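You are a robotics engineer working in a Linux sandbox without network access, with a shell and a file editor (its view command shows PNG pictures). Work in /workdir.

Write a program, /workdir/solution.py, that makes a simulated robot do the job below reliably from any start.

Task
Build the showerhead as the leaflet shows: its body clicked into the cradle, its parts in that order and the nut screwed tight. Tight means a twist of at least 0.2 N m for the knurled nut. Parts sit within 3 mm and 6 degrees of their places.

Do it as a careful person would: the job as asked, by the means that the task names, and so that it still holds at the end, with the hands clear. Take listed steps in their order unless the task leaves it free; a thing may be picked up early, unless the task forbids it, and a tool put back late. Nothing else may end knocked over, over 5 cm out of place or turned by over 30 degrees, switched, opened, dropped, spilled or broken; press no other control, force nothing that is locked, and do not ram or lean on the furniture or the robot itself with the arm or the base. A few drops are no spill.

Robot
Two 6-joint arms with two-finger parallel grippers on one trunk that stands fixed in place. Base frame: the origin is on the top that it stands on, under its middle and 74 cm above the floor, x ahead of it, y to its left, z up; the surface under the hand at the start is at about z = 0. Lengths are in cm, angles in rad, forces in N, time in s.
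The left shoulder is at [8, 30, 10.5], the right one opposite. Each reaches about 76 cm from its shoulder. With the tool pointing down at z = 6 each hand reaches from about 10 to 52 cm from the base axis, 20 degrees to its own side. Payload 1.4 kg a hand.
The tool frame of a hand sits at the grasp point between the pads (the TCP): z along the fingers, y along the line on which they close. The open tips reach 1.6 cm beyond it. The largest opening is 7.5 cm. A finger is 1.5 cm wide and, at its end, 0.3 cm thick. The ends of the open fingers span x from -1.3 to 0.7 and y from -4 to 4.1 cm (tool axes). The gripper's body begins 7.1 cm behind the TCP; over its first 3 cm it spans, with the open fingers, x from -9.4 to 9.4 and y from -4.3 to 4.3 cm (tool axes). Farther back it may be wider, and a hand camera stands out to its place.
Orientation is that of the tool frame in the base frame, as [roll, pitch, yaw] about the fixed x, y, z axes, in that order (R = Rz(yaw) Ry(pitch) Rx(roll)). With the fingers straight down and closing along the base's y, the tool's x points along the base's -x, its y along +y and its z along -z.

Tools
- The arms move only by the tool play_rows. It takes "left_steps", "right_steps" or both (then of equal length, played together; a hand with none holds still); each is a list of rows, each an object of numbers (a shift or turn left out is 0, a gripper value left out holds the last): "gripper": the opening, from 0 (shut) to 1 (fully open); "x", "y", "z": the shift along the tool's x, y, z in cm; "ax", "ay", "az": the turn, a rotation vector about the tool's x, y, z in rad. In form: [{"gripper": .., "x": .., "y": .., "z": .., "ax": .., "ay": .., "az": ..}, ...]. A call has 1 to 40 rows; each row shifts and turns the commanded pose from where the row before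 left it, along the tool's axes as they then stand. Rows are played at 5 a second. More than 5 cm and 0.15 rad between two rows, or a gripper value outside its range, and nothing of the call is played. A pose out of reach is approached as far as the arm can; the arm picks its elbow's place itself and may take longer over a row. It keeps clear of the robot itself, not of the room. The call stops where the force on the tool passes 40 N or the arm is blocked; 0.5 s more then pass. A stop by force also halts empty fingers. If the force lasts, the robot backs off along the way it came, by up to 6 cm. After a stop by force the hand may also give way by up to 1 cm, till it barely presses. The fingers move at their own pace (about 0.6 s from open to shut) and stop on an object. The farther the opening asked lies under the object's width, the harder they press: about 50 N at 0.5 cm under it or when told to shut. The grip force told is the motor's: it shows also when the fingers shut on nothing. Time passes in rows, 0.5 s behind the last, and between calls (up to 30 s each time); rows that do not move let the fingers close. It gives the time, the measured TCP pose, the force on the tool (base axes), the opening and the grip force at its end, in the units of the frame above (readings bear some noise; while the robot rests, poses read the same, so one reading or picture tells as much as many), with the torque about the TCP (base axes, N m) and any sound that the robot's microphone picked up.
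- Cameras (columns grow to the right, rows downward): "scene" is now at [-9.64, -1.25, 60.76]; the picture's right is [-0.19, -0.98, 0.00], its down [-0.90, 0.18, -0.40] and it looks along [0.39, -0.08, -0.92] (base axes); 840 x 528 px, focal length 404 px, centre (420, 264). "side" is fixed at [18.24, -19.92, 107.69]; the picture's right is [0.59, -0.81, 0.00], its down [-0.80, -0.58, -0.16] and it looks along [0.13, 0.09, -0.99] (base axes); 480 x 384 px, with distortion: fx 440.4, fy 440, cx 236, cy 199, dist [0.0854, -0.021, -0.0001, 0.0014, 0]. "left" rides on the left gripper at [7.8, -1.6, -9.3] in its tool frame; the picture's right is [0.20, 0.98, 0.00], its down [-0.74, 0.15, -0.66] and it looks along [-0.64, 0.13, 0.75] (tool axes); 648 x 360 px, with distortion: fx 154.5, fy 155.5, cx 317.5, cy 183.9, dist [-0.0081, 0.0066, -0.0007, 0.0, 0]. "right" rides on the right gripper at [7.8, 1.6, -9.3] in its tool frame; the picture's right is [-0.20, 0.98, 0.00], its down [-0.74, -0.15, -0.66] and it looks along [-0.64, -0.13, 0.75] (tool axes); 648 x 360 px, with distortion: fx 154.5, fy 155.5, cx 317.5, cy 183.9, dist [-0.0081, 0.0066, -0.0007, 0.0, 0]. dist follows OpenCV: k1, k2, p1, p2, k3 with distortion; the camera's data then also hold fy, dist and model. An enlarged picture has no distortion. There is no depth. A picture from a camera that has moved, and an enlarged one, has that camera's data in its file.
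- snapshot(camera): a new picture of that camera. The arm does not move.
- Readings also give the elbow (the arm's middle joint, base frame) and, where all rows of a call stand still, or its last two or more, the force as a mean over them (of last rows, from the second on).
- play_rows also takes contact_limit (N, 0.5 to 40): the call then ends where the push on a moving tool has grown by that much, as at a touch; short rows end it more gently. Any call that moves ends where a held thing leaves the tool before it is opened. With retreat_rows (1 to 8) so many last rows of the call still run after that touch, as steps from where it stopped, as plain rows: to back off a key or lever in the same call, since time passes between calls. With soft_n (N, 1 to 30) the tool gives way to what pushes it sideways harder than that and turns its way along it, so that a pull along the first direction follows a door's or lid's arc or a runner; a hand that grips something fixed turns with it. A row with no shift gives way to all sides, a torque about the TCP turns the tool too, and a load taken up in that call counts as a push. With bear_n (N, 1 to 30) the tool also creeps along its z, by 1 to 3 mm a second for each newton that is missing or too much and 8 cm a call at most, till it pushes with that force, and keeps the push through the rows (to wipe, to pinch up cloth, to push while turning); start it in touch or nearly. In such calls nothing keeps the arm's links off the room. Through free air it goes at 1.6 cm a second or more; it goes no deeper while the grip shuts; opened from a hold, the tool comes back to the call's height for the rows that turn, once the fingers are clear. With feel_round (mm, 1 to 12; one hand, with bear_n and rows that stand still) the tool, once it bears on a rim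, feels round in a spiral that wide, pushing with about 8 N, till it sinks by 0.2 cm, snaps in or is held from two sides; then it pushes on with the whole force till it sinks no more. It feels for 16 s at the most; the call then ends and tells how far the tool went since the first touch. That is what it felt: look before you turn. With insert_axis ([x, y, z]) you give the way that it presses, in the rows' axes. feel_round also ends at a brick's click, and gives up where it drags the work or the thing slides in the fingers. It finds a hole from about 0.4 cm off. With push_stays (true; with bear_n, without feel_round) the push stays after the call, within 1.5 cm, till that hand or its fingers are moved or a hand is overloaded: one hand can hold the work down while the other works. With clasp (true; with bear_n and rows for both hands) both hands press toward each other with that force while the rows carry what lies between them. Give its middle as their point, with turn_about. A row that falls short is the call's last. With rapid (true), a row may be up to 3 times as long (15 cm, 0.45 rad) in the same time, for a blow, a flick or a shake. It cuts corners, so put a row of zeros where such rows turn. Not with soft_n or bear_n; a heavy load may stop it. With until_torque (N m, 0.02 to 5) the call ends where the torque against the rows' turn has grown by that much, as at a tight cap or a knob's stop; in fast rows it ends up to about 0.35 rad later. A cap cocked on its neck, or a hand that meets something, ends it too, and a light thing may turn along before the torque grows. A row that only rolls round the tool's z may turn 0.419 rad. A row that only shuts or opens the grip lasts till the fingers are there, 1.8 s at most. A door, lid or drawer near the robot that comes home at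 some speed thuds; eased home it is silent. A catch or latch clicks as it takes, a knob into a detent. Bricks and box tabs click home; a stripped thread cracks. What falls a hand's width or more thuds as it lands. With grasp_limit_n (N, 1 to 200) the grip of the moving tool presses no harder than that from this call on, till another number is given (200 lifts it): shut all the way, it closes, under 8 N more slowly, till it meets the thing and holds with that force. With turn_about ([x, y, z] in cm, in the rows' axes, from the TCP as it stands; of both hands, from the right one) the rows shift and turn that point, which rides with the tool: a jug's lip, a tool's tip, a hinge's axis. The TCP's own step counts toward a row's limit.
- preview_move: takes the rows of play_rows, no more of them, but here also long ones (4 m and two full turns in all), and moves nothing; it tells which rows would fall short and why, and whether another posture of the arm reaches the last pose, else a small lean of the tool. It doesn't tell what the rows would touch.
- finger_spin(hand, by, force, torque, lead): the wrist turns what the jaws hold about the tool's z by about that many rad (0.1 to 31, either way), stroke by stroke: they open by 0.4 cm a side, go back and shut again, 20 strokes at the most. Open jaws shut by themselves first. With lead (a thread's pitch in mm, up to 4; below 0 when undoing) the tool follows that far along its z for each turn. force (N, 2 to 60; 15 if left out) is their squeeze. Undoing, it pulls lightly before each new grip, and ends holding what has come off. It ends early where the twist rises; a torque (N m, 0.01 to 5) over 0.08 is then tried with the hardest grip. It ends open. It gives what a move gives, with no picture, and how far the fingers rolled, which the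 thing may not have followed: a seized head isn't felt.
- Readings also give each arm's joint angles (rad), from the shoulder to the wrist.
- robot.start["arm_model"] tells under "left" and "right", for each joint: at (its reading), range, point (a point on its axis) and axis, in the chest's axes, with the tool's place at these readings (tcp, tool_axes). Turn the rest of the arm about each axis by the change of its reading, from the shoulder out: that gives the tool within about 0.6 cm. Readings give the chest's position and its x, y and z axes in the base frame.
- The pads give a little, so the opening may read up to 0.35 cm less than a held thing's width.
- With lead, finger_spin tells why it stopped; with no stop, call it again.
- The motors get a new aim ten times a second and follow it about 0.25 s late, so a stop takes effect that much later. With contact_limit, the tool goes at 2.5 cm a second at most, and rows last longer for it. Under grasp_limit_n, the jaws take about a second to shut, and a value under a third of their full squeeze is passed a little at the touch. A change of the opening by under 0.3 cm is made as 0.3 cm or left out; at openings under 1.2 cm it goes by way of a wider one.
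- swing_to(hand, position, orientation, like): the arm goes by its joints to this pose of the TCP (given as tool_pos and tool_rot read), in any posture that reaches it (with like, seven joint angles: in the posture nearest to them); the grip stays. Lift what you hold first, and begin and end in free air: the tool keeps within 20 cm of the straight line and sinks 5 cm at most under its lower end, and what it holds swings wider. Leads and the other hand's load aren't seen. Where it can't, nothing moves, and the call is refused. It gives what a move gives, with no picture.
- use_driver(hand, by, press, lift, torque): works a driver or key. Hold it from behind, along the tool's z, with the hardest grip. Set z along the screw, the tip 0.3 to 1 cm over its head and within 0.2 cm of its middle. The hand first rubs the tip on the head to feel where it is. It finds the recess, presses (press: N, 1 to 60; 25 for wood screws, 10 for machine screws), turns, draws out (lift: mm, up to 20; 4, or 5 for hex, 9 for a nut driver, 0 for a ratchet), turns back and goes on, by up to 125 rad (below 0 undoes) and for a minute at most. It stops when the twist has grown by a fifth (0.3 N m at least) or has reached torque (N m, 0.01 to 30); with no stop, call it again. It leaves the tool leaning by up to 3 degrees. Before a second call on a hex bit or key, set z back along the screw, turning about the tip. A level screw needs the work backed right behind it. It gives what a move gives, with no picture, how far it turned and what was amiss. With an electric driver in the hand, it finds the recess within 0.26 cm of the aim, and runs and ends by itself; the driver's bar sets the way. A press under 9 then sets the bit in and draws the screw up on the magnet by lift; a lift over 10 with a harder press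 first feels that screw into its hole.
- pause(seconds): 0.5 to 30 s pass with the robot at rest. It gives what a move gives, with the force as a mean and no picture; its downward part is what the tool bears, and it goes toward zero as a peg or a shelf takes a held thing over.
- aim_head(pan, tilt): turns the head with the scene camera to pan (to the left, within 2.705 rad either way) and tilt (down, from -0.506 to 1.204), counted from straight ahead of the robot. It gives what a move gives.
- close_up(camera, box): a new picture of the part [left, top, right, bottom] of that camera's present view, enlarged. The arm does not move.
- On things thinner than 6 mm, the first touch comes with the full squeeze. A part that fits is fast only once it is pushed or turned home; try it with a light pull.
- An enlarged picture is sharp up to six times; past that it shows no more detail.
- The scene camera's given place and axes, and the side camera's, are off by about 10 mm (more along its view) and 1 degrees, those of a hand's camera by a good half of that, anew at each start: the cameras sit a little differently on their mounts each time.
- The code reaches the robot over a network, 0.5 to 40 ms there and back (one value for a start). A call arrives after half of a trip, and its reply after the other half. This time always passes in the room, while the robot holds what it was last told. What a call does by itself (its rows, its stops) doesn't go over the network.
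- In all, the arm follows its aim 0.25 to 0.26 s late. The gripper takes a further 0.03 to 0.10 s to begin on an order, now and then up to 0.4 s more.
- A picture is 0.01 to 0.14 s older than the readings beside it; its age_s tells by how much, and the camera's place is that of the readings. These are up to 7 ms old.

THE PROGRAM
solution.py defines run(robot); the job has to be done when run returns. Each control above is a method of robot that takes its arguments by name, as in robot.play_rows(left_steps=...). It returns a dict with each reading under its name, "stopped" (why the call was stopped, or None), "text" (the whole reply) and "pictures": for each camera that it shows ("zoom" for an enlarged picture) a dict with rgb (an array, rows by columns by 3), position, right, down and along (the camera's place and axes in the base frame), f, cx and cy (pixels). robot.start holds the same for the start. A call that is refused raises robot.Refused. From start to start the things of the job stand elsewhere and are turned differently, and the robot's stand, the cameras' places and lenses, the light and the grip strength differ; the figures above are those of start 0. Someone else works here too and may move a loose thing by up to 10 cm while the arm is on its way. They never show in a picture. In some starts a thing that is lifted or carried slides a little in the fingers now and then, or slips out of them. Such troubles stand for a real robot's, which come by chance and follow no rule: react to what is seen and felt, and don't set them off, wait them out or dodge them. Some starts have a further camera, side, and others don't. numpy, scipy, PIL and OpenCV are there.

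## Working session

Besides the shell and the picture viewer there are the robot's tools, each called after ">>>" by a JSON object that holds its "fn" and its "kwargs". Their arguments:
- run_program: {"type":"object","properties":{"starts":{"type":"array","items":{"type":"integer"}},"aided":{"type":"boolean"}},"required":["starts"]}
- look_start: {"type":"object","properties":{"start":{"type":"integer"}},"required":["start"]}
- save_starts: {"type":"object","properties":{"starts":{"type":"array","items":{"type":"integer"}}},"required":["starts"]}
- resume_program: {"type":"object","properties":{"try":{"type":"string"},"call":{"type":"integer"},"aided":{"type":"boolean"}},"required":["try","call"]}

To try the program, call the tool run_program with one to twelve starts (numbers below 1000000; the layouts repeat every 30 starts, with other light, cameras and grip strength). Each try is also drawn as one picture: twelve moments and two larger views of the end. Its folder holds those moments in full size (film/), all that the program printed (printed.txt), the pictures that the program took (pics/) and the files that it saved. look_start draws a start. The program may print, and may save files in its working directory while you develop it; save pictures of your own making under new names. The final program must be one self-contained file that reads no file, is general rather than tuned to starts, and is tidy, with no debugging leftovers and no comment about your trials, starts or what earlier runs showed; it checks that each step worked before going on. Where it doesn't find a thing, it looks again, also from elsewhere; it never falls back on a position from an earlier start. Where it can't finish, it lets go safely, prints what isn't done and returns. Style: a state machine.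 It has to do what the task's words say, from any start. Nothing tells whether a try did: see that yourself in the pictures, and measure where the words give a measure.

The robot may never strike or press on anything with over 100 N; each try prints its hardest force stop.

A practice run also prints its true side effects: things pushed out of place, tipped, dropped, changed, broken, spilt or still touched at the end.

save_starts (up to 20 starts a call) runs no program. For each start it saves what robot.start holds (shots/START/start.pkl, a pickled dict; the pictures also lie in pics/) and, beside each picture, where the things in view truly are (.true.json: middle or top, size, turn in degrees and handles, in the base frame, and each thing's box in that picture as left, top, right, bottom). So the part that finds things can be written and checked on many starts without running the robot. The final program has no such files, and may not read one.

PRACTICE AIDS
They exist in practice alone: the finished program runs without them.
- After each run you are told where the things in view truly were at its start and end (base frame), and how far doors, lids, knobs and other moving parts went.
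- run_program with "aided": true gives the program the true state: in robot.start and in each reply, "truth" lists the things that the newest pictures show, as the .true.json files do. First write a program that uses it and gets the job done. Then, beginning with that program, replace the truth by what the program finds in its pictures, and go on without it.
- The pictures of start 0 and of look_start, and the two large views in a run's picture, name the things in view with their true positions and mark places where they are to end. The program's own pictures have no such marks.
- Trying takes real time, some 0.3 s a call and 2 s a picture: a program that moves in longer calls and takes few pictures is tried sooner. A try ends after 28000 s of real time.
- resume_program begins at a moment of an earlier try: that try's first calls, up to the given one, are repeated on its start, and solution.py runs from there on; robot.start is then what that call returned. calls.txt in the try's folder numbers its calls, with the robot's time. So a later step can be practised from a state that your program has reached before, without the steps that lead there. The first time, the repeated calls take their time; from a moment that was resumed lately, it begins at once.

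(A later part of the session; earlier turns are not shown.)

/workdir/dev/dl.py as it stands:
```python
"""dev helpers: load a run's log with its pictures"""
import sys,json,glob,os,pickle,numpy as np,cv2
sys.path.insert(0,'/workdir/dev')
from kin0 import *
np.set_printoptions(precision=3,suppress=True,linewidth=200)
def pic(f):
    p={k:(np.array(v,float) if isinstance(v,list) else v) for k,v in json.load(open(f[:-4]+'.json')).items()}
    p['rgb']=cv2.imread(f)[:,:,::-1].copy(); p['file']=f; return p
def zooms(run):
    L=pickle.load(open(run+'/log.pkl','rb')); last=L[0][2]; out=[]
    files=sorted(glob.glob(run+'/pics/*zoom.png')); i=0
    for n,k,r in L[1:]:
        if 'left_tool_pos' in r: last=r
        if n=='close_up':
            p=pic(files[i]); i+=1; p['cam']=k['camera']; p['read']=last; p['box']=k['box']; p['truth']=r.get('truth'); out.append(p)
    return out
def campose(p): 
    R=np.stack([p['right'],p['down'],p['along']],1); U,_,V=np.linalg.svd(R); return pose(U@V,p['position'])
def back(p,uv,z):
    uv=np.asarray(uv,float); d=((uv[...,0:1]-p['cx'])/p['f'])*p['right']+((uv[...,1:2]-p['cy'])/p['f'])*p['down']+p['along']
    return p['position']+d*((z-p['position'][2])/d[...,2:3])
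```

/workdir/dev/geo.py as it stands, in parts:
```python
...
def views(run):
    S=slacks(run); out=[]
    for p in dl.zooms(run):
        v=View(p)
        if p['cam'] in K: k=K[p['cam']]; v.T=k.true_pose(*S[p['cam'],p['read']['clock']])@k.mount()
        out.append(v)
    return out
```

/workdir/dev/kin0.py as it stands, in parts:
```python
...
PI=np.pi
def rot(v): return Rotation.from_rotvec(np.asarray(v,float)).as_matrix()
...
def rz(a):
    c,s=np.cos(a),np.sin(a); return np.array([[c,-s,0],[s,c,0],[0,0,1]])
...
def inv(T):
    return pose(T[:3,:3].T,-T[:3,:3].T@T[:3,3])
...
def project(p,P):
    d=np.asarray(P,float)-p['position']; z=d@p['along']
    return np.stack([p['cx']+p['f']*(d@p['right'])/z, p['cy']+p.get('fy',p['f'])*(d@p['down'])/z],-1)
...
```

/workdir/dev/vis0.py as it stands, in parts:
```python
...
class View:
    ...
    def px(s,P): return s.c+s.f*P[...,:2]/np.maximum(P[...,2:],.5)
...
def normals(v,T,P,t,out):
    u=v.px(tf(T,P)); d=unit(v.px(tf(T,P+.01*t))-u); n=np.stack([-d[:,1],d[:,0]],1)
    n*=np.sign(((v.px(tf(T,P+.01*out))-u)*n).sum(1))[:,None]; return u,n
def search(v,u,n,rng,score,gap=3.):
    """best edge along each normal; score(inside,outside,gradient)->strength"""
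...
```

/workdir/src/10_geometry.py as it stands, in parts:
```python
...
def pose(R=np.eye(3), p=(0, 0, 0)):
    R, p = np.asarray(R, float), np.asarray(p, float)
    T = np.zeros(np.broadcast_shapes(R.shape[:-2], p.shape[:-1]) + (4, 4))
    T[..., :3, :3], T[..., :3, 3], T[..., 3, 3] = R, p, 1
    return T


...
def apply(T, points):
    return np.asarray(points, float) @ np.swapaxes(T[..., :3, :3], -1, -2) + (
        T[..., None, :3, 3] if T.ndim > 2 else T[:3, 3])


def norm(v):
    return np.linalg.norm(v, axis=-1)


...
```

View /workdir/tmp/a.png

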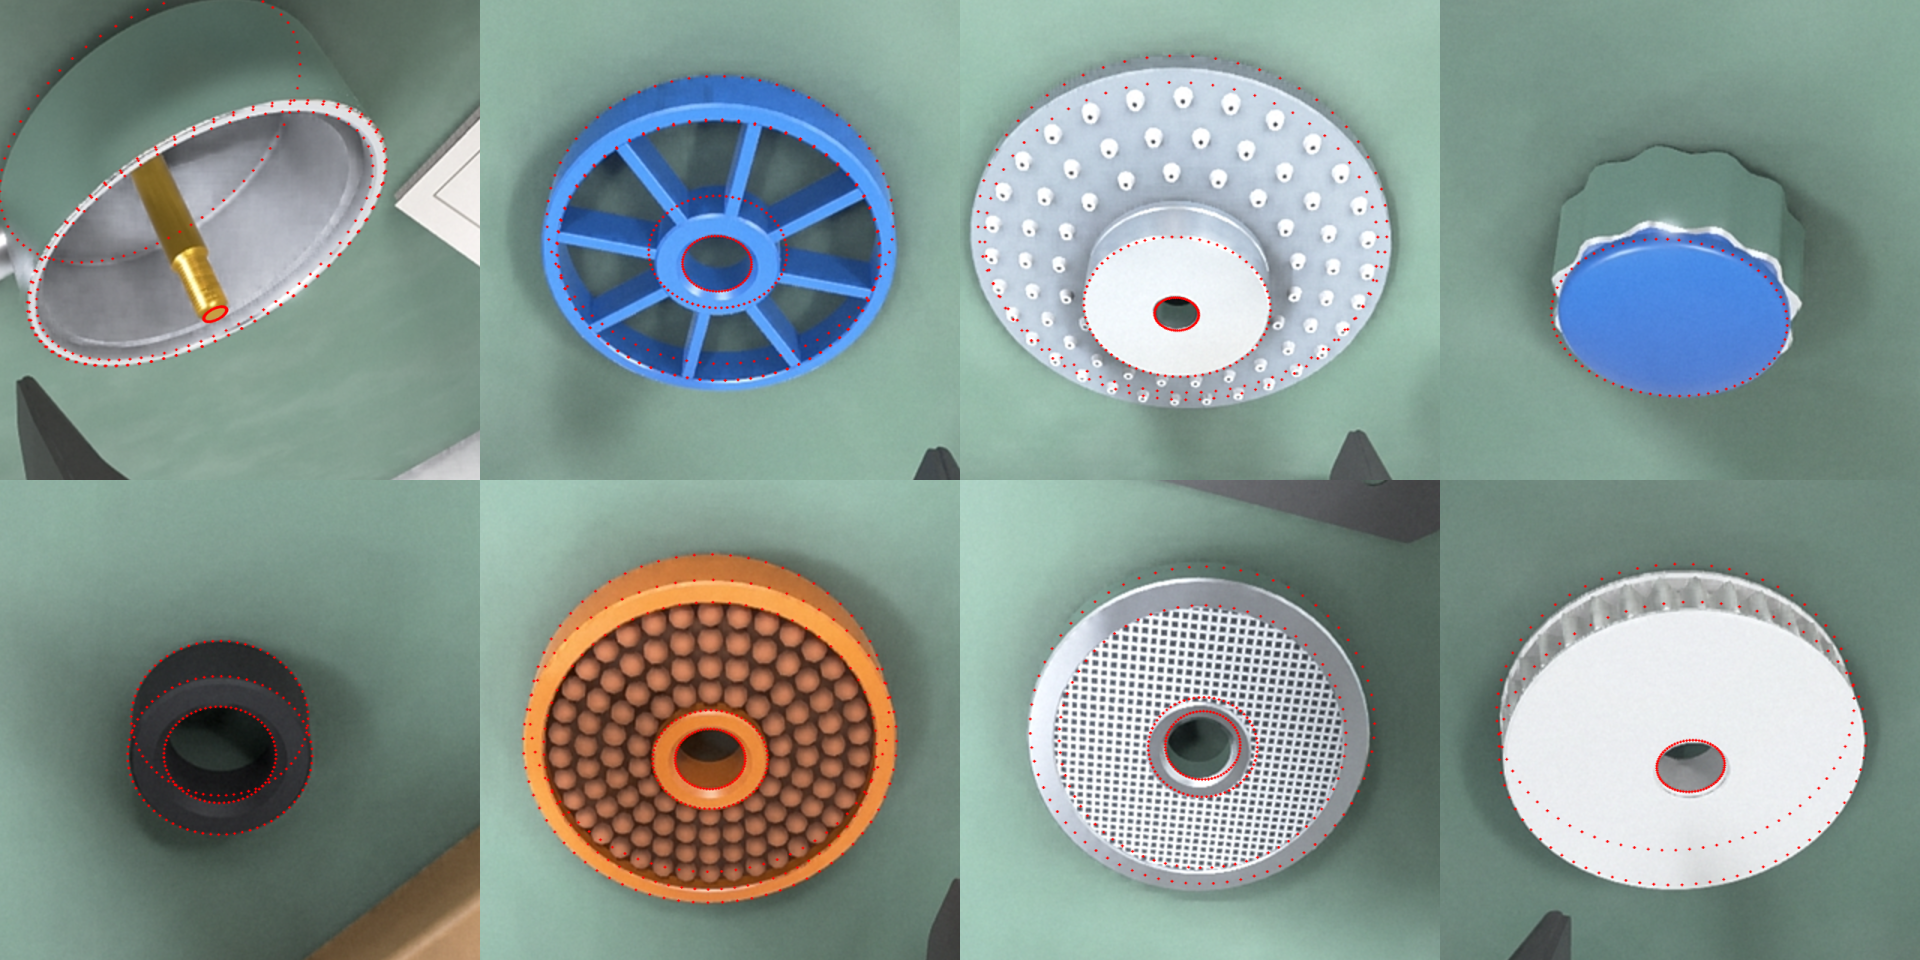

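```bash
cd /workdir/dev; cat > dims2.py <<'E'
from geo import *
V=views('/workdir/runs/009_start1')
def anyedge(i,o,G):
    d=np.linalg.norm(G,axis=-1); return d,d>8
def fitp(v,c,circles,free=False):
    x=np.r_[c,0,0,0,[k for _,r,z,_ in circles for k in (r,z)]]; x0=x.copy(); T=inv(v.T)
    W=lambda x:pose(rot([x[3],x[4],0]),x[:3])
    pri=np.r_[1,1,1,30,30,[3 if free else 1e4]*(2*len(circles))]; pri[5:7]=1e4
    for rng in (.2,.15,.1,.05,.03,.02):
        M=[]; a0=np.arctan2(v.T[1,3]-x[1],v.T[0,3]-x[0])
        for i,(nm,_,_,arc) in enumerate(circles):
            a=a0+{'all':np.linspace(0,2*PI,60),'near':np.linspace(-1.1,1.1,30),'far':PI+np.linspace(-1.5,1.5,36)}[arc]; o=np.c_[np.cos(a),np.sin(a),0*a]
            P=o*x[5+2*i]+[0,0,x[6+2*i]]; u,n=normals(v,T@W(x),P,np.c_[-o[:,1],o[:,0],0*a],o); q,g=search(v,u,n,max(1.5,rng*v.f/apply(T@W(x),P)[:,2].mean()),anyedge); M.append((i,o[g],q[g],n[g]))
        pp=pri if rng<.06 else np.r_[pri[:5],[1e4]*(2*len(circles))]
        f=lambda x:np.concatenate([((v.px(apply(T@W(x),o*x[5+2*i]+[0,0,x[6+2*i]]))-q)*n).sum(1) for i,o,q,n in M]+[(x-x0)*pp])
        r=least_squares(f,x,loss='cauchy',f_scale=.6 if rng<.06 else 2,x_scale='jac'); x=r.x
    print('  ',(x[:3]-x0[:3]).round(2),np.degrees(x[3:5]).round(2),' '.join(f'{c[0]}: r={x[5+2*i]:.3f} z={x[6+2*i]:.3f};' for i,c in enumerate(circles)),'res',np.median(abs(r.fun)).round(2))
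P=lambda k:V[42+3*k:45+3*k]
for k,c,cs in ((0,[48.8,32.8],[('top',2.8,.8,'far'),('bot',2.8,0,'near'),('in',2.55,.8,'all'),('hole',.55,.75,'all')]),
 (1,[46.2,10.9],[('hub',1.9,1.6,'all'),('top',4.35,.4,'all'),('bot',4.35,0,'near'),('hole',.45,1.6,'all')]),
 (4,[15.3,-.2],[('top',2.9,1,'far'),('bot',2.9,0,'near'),('in',2.6,1,'all'),('hub',.9,1,'all'),('hole',.55,.95,'all')]),
 (5,[6.5,16.2],[('top',2.9,.8,'all'),('hub',.95,.8,'all')]),
 (6,[54.2,22.1],[('top',2.9,1,'all'),('bot',2.9,0,'near'),('hole',.55,.95,'all')]),
 (3,[22.6,4.3],[('top',.9,.8,'far'),('bot',.9,0,'near'),('hole',.55,.75,'all')]),
 (2,[41.8,-4.7],[('cap',1.27,1.43,'far'),('capn',1.27,1.43,'near')])):
    print(k)
    for v in P(k): fitp(v,c,cs,True)
E
python3 dims2.py
```

```text
0
   [0.08 0.03 0.04] [-0.05  0.08] top: r=2.800 z=0.800; bot: r=2.817 z=0.029; in: r=2.566 z=0.765; hole: r=0.556 z=0.698; res 0.11
   [0.08 0.04 0.09] [-0.01  0.06] top: r=2.800 z=0.800; bot: r=2.811 z=0.034; in: r=2.562 z=0.773; hole: r=0.556 z=0.701; res 0.1
   [0.19 0.06 0.13] [-0.01  0.06] top: r=2.800 z=0.800; bot: r=2.829 z=0.010; in: r=2.579 z=0.757; hole: r=0.556 z=0.689; res 0.13
1
   [0.12 0.03 0.03] [-0.17 -0.21] hub: r=1.900 z=1.600; top: r=4.357 z=0.498; bot: r=4.315 z=0.004; hole: r=0.451 z=1.615; res 0.13
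   [0.04 0.03 0.1 ] [-0.01 -0.23] hub: r=1.900 z=1.600; top: r=4.350 z=0.500; bot: r=4.336 z=0.051; hole: r=0.450 z=1.615; res 0.19
   [0.06 0.03 0.16] [-0.14 -0.37] hub: r=1.900 z=1.600; top: r=4.342 z=0.502; bot: r=4.348 z=0.107; hole: r=0.447 z=1.611; res 0.19
4
   [-0.1   0.06 -0.04] [0.24 0.17] top: r=2.900 z=1.000; bot: r=2.903 z=0.081; in: r=2.598 z=0.995; hub: r=0.904 z=0.978; hole: r=0.551 z=0.932; res 0.08
   [-0.05  0.01 -0.06] [0.2  0.06] top: r=2.900 z=1.000; bot: r=2.900 z=0.071; in: r=2.595 z=0.998; hub: r=0.902 z=0.980; hole: r=0.551 z=0.933; res 0.09
   [ 0.01 -0.08 -0.02] [ 0.08 -0.14] top: r=2.900 z=1.000; bot: r=2.923 z=0.043; in: r=2.614 z=0.976; hub: r=0.910 z=0.963; hole: r=0.555 z=0.908; res 0.1
5
   [-0.09  0.01 -0.09] [-0.14  0.06] top: r=2.900 z=0.800; hub: r=0.962 z=0.798; res 0.23
   [-0.11 -0.2  -0.12] [-0.31 -0.12] top: r=2.900 z=0.800; hub: r=0.961 z=0.810; res 0.26
   [-0.12 -0.02 -0.08] [ 0.04 -0.15] top: r=2.900 z=0.800; hub: r=0.966 z=0.811; res 0.24
6
   [-0.03 -0.24  0.14] [-0.01 -0.21] top: r=2.900 z=1.000; bot: r=2.903 z=0.130; hole: r=0.546 z=0.931; res 0.12
   [0.04 0.02 0.29] [-0.12 -0.39] top: r=2.900 z=1.000; bot: r=2.899 z=0.116; hole: r=0.539 z=0.937; res 0.16
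   [0.04 0.07 0.24] [ 0.05 -0.41] top: r=2.900 z=1.000; bot: r=2.887 z=0.071; hole: r=0.533 z=0.937; res 0.16
3
   [-0.04  0.07  0.24] [-3.67 -4.09] top: r=0.900 z=0.800; bot: r=0.901 z=0.149; hole: r=0.554 z=0.768; res 0.15
   [-0.02 -0.04  0.03] [-0.07 -0.2 ] top: r=0.900 z=0.800; bot: r=0.896 z=0.079; hole: r=0.552 z=0.745; res 0.07
   [ 0.02 -0.12  0.02] [-0.22 -0.17] top: r=0.900 z=0.800; bot: r=0.899 z=0.083; hole: r=0.551 z=0.744; res 0.11
2
   [ 0.05  0.08 -0.07] [-0.36  0.33] cap: r=1.270 z=1.430; capn: r=1.296 z=1.315; res 0.18
   [0.   0.2  0.05] [-1.11 -0.17] cap: r=1.270 z=1.430; capn: r=1.311 z=1.372; res 0.19
   [0.09 0.06 0.01] [-1.23 -1.83] cap: r=1.270 z=1.430; capn: r=1.300 z=1.356; res 0.18
```

```bash
cd /workdir/dev; cat > col.py <<'E'
from dl import *
def table(rgb):
    c=rgb[::4,::4].reshape(-1,3).astype(float); g=(c[:,1]-c[:,0])/(c.sum(1)+1); m=(g>.015)&(c[:,1]>c[:,2]-4)&(c.sum(1)>150)&(c.max(1)<250)
    k=c[m]; return np.median(k/k[:,1:2],0),np.median(k[:,1]),m.mean()
for cam in ('scene','left','right'):
    R=[]
    for s in range(30):
        d=pickle.load(open(f'../shots/{s}/start.pkl','rb')); t,l,f=table(d['pictures'][cam]['rgb']); R.append([t[0],t[2],l,f])
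    R=np.array(R); print(cam,R.min(0),np.median(R,0),R.max(0))
print(np.array([[*table(p['rgb'])[0],table(p['rgb'])[1]] for p in zooms('../runs/009_start1')[40:63:2]]).T)
ims=[]
for s in range(30):
    d=pickle.load(open(f'../shots/{s}/start.pkl','rb')); T={}
    for f in glob.glob(f'../shots/{s}/pics/*.true.json'):
        for t in json.load(open(f))['things']: T[t['name']]=t
    L=T['showerhead leaflet']; W=pose(rz(np.radians(L['yaw'])),[*L['centre'][:2],0]); p=d['pictures']['scene']
    u,v=np.meshgrid(np.linspace(-23,23,300),np.linspace(1.05,-.08,225)); P=np.stack([u,-9.65+13.4*v,26.5*v],-1)
    uv=project(p,P@W[:3,:3].T+W[:3,3]).astype(np.float32); ims.append(cv2.remap(p['rgb'][:,:,::-1],uv[...,0],uv[...,1],cv2.INTER_CUBIC))
cv2.imwrite('../tmp/a.png',np.vstack([np.hstack(ims[i:i+6]) for i in range(0,30,6)]))
E
python3 col.py
```

```text
scene [  0.763   0.812 135.      0.328] [  0.825   0.894 152.      0.427] [  0.904   0.968 190.      0.545]
left [  0.761   0.825 135.      0.228] [  0.815   0.902 159.5     0.509] [  0.916   0.949 183.      0.832]
right [  0.781   0.822 128.      0.356] [  0.826   0.899 159.5     0.465] [  0.912   0.951 197.      0.798]
[[  0.835   0.814   0.817   0.816   0.811   0.814   0.821   0.825   0.823   0.819   0.816   0.811]
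 [  1.      1.      1.      1.      1.      1.      1.      1.      1.      1.      1.      1.   ]
 [  0.912   0.913   0.917   0.916   0.916   0.918   0.917   0.919   0.919   0.921   0.919   0.917]
 [154.    183.    179.    190.    161.    161.    163.    182.    185.    167.    147.    117.   ]]
```

View /workdir/tmp/a.png

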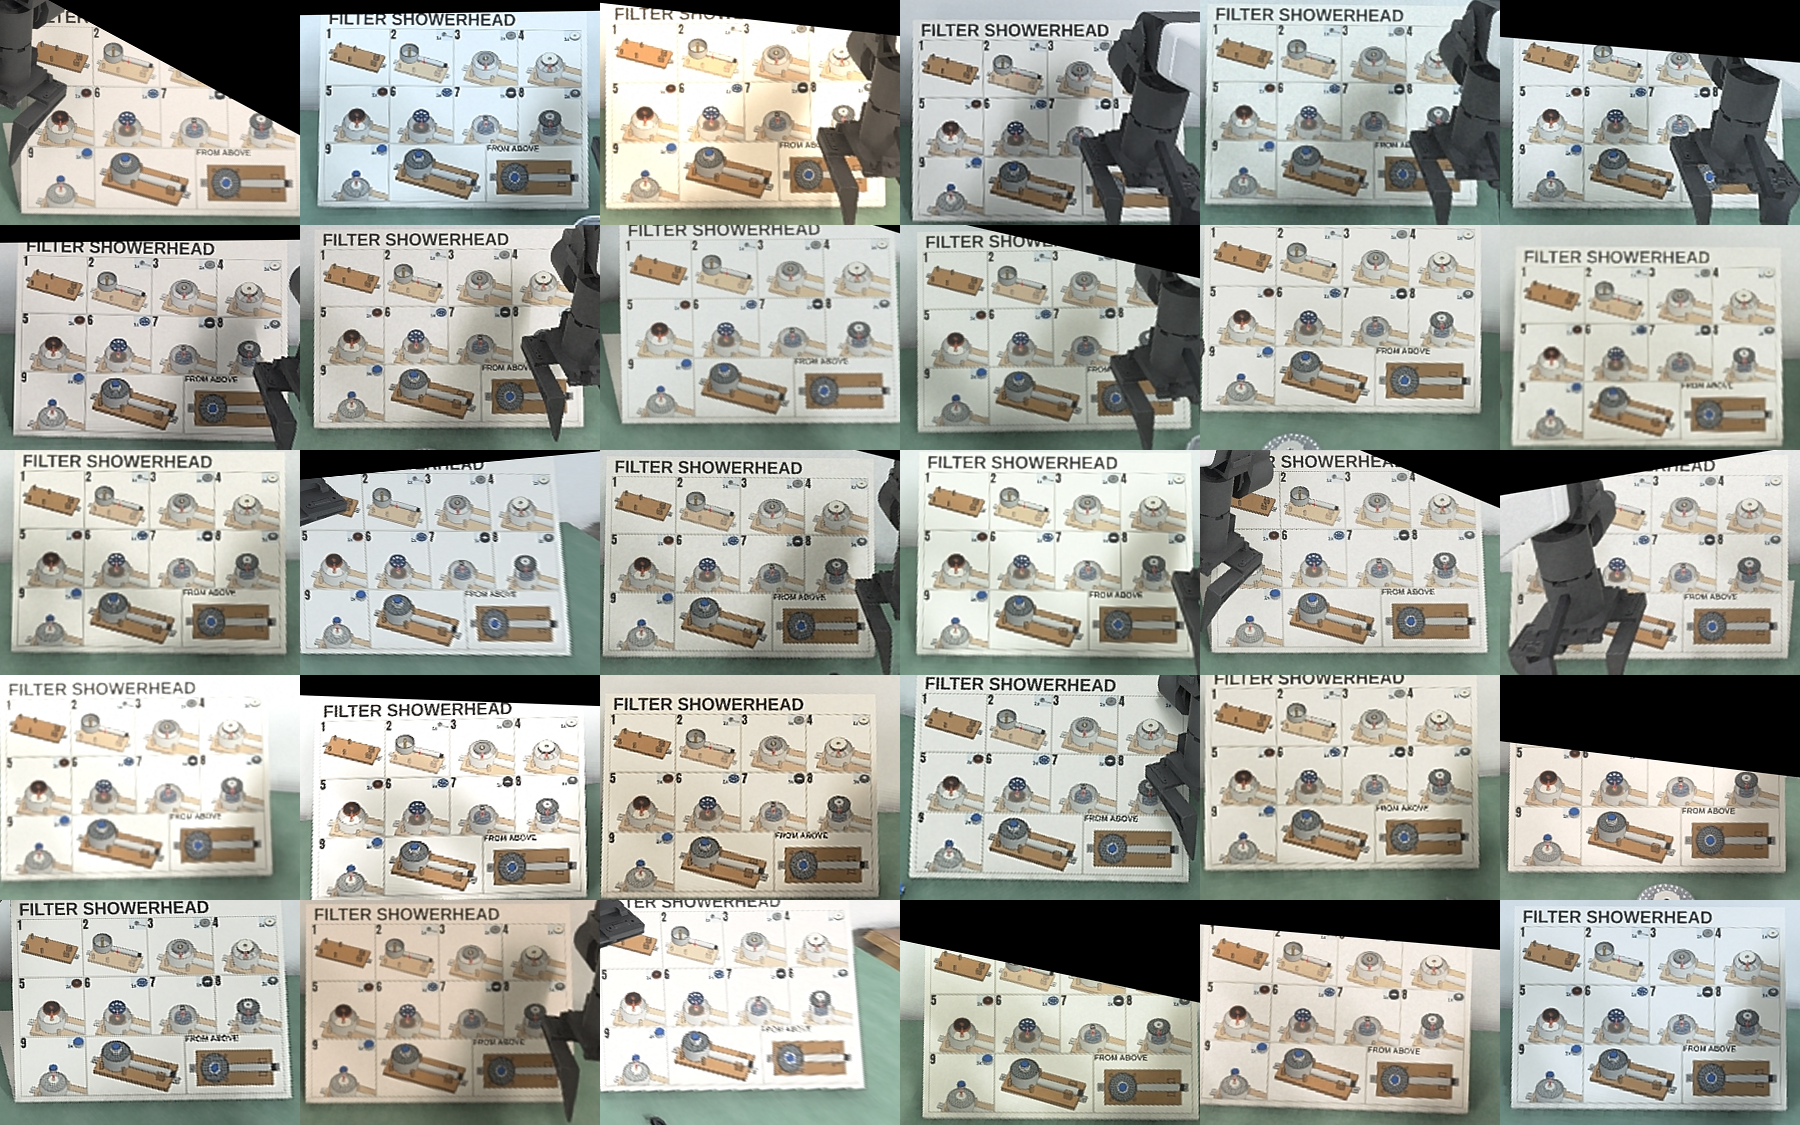

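```bash
cd /workdir; ls; ls src dev runs tmp; cat src/00_head.py src/10_geometry.py src/20_kinematics.py
```

```text
dev
pics
runs
shots
solution.py
src
start0
tmp
dev:
cal1.py
cal2.py
cal3.py
cal4.py
cal5.py
cal6.py
col.py
dims.py
dims2.py
dl.py
e1.py
e2.py
e3.py
e4.py
fing.py
geo.py
jerr.py
kin0.py
mont.py
rect.py
sheet.py
vis0.py

runs:
002_start1
004_start1
005_start1
006_start1
007_start1
007_start31
008_start1
009_start1

src:
00_head.py
10_geometry.py
20_kinematics.py

tmp:
a.png
cal1.pkl
cal3.pkl
d_cart.png
d_cup.png
d_filter.png
d_nut.png
d_plate.png
d_rotor.png
d_seal.png
d_strainer.png
leaf.png
m.png
odd.png
parts.png
sheet0.png
sheet1.png
sheet2.png
sheet3.png
sheet4.png
"""Builds the filter showerhead of the leaflet. Lengths are in cm, angles in rad."""
import itertools
from dataclasses import dataclass, field

import cv2
import numpy as np
from scipy.spatial.transform import Rotation

# ---------------------------------------------------------------- geometry

PI = np.pi
UP = np.array([0.0, 0.0, 1.0])
DOWN = np.diag([-1.0, 1.0, -1.0])  # tool axes with the fingers pointing down


def axis_turn(axis, angle):
    """Rotation(s) about a coordinate axis; angle may be an array."""
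    angle = np.asarray(angle, float)
    i, j = (axis + 1) % 3, (axis + 2) % 3
    R = np.zeros(angle.shape + (3, 3))
    R[..., axis, axis] = 1
    R[..., i, i] = R[..., j, j] = np.cos(angle)
    R[..., j, i] = np.sin(angle)
    R[..., i, j] = -R[..., j, i]
    return R


def rx(angle):
    return axis_turn(0, angle)


def ry(angle):
    return axis_turn(1, angle)


def rz(angle):
    return axis_turn(2, angle)


def rot(vector):
    return cv2.Rodrigues(np.array(vector, float))[0]


def rotvec(R):
    return Rotation.from_matrix(R).as_rotvec()


def pose(R=np.eye(3), p=(0, 0, 0)):
    R, p = np.asarray(R, float), np.asarray(p, float)
    T = np.zeros(np.broadcast_shapes(R.shape[:-2], p.shape[:-1]) + (4, 4))
    T[..., :3, :3], T[..., :3, 3], T[..., 3, 3] = R, p, 1
    return T


def shift(x=0.0, y=0.0, z=0.0):
    return pose(p=(x, y, z))


def nudge(x):
    """The small motion given by a shift and a rotation vector."""
    return pose(rot(x[3:6]), x[:3])


def unnudge(T):
    return np.concatenate([T[..., :3, 3], rotvec(T[..., :3, :3])], -1)


def inv(T):
    R = np.swapaxes(T[..., :3, :3], -1, -2)
    return pose(R, -(R @ T[..., :3, 3:])[..., 0])


def apply(T, points):
    return np.asarray(points, float) @ np.swapaxes(T[..., :3, :3], -1, -2) + (
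        T[..., None, :3, 3] if T.ndim > 2 else T[:3, 3])


def norm(v):
    return np.linalg.norm(v, axis=-1)


def unit(v):
    return v / np.maximum(norm(v), 1e-9)[..., None]


def wrap(angle):
    return (angle + PI) % (2 * PI) - PI


def heading(T):
    return np.arctan2(T[1, 0], T[0, 0])


def lean(T):
    """The angle between a thing's z axis and the vertical."""
    return np.arccos(np.clip(T[2, 2], -1, 1))


def flat(x, y, yaw=0.0, z=0.0):
    return pose(rz(yaw), (x, y, z))


def ring(radius, z=0.0, count=12):
    a = np.arange(count) * 2 * PI / count
    return np.c_[radius * np.cos(a), radius * np.sin(a), np.full(count, z)]


def corners(lo, hi):
    return np.array(list(itertools.product(*zip(lo, hi))), float)


def jacobian(f, x, step=1e-5):
    y = f(x)
    return y, np.stack([(f(x + step * e) - y) / step for e in np.eye(len(x))], -1)


# -------------------------------------------------------------- kinematics

class Kinematics:
    """One arm. Its six joint angles are counted from the pose with the upper
    arm upright, the forearm ahead and the fingers down.

    The nominal model matches the robot's readings. The true model adds the
    errors that are learnt from the hand camera: a shifted base, joint offsets,
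    the camera's seat, play in the gears and the wrist's sag.
    """

    SHOULDER, UPPER, FORE, DROP = 2.0, 26.41, np.array([24.5, 0.0, 6.0]), 7.4
    WRIST_TO_TCP = np.array([4.4, 0.0, 16.625])
    BASE, OFFSET, SEAT, PLAY, SAG = (slice(0, 6), slice(6, 12), slice(12, 18),
                                     slice(18, 24), slice(24, 26))
    PRIOR = np.r_[np.zeros(18), np.radians([.16, .03, .03, .04, .1, .05]), .007, .015]
    SPREAD = np.r_[[.7] * 3, .02, .02, .001, .02, .02, .025, .04, .03, .03,
                   [.45] * 3, [.009] * 3, [.0006] * 6, .004, .004]

    def __init__(self, hand, start):
        model = start["arm_model"][hand]
        self.hand = hand
        self.side = 1 if hand == "left" else -1
        self.origin = np.r_[model["point"][0][:2], model["point"][1][2] + start["chest position"][2]]
        ends = np.array([self.from_reading(q) for q in np.array(model["range"]).T])
        self.lo, self.hi = ends.min(0), ends.max(0)
        self.nominal_mount = inv(self.read_pose(start)) @ camera_pose(start["pictures"][hand])
        self.errors = self.PRIOR.copy()

    def read_pose(self, reply):
        R = Rotation.from_euler("xyz", reply[self.hand + "_tool_rot"]).as_matrix()
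        return pose(R, reply[self.hand + "_tool_pos"])

    def from_reading(self, q):
        s = self.side
        return np.array([-s * q[0], q[1], q[3] - PI / 2, q[4] - PI / 2, s * (q[5] - PI / 2), s * q[6]])

    def to_reading(self, a):
        s = self.side
        return [float(q) for q in (-s * a[0], a[1], 0, a[2] + PI / 2, a[3] + PI / 2,
                                   s * a[4] + PI / 2, s * a[5])]

    def chain(self, a):
        """Shoulder, elbow, forearm end, wrist and tool pose for joint angles a."""
        R = rz(a[..., 0])
        shoulder = self.origin + R[..., 0] * self.SHOULDER
        R = R @ ry(a[..., 1])
        elbow = shoulder + R[..., 2] * self.UPPER
        R = R @ ry(a[..., 2])
        end = elbow + R @ self.FORE
        R = R @ ry(a[..., 3])
        wrist = end - R[..., 2] * self.DROP
        R = R @ rx(a[..., 4]) @ rz(a[..., 5]) @ DOWN
        return shoulder, elbow, end, wrist, pose(R, wrist + R @ self.WRIST_TO_TCP)

    def forward(self, a):
        return self.chain(a)[-1]

    def inverse(self, T):
        """Joint angles for nominal tool pose(s) T; NaN where out of reach."""
        R = T[..., :3, :3]
        w = T[..., :3, 3] - R @ self.WRIST_TO_TCP - self.origin
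        swivel = np.arctan2(w[..., 1], w[..., 0])
        M = rz(-swivel) @ R @ DOWN
        pitch = np.arctan2(M[..., 0, 2], M[..., 2, 2])
        r = norm(w[..., :2]) - self.SHOULDER + self.DROP * np.sin(pitch)
        z = w[..., 2] + self.DROP * np.cos(pitch)
        upper, fore = self.UPPER, norm(self.FORE)
        c = (r * r + z * z - upper ** 2 - fore ** 2) / (2 * upper * fore)
        bend = np.arccos(np.where(abs(c) < 1, c, np.nan))
        lift = np.arctan2(r, z) - np.arctan2(fore * np.sin(bend), upper + fore * c)
        elbow = bend - np.arctan2(self.FORE[0], self.FORE[2])
        return np.stack([swivel, lift, elbow, pitch - lift - elbow,
                         np.arcsin(np.clip(-M[..., 1, 2], -1, 1)),
                         np.arctan2(M[..., 1, 0], M[..., 1, 1])], -1)

    def room(self, a):
        """How far the joints are from their ends and the elbow from straight."""
        bend = a[..., 2] + np.arctan2(self.FORE[0], self.FORE[2])
        spare = np.minimum(np.minimum(a - self.lo, self.hi - a).min(-1), bend - 0.12)
        return np.nan_to_num(spare, nan=-1.0)

    def _base(self, errors):
        return pose(p=self.origin) @ nudge(errors[self.BASE]) @ pose(p=-self.origin)

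    def _bias(self, a, errors):
        pitch = a[..., 1:4].sum(-1)
        bias = np.zeros_like(a) + errors[self.OFFSET]
        bias[..., 3] -= errors[self.SAG][0] * 1.5 * np.sin(pitch)
        bias[..., 4] -= errors[self.SAG][1] * 0.7 * np.cos(pitch) * np.sin(a[..., 4])
        return bias

    def true_pose(self, a, slack=0.0, errors=None):
        """Where the tool really is; slack is each gear's side of its play, -1 to 1."""
        errors = self.errors if errors is None else errors
        return self._base(errors) @ self.forward(a + self._bias(a, errors) + slack * errors[self.PLAY])

    def true_inverse(self, T):
        a = self.inverse(inv(self._base(self.errors)) @ T)
        return a - self._bias(a, self.errors)

    def mount(self, errors=None):
        """The hand camera's pose in the tool frame."""
        return self.nominal_mount @ nudge((self.errors if errors is None else errors)[self.SEAT])


def camera_pose(picture):
    axes = np.stack([picture["right"], picture["down"], picture["along"]], 1)
    return pose(Rotation.from_matrix(axes).as_matrix(), picture["position"])
```

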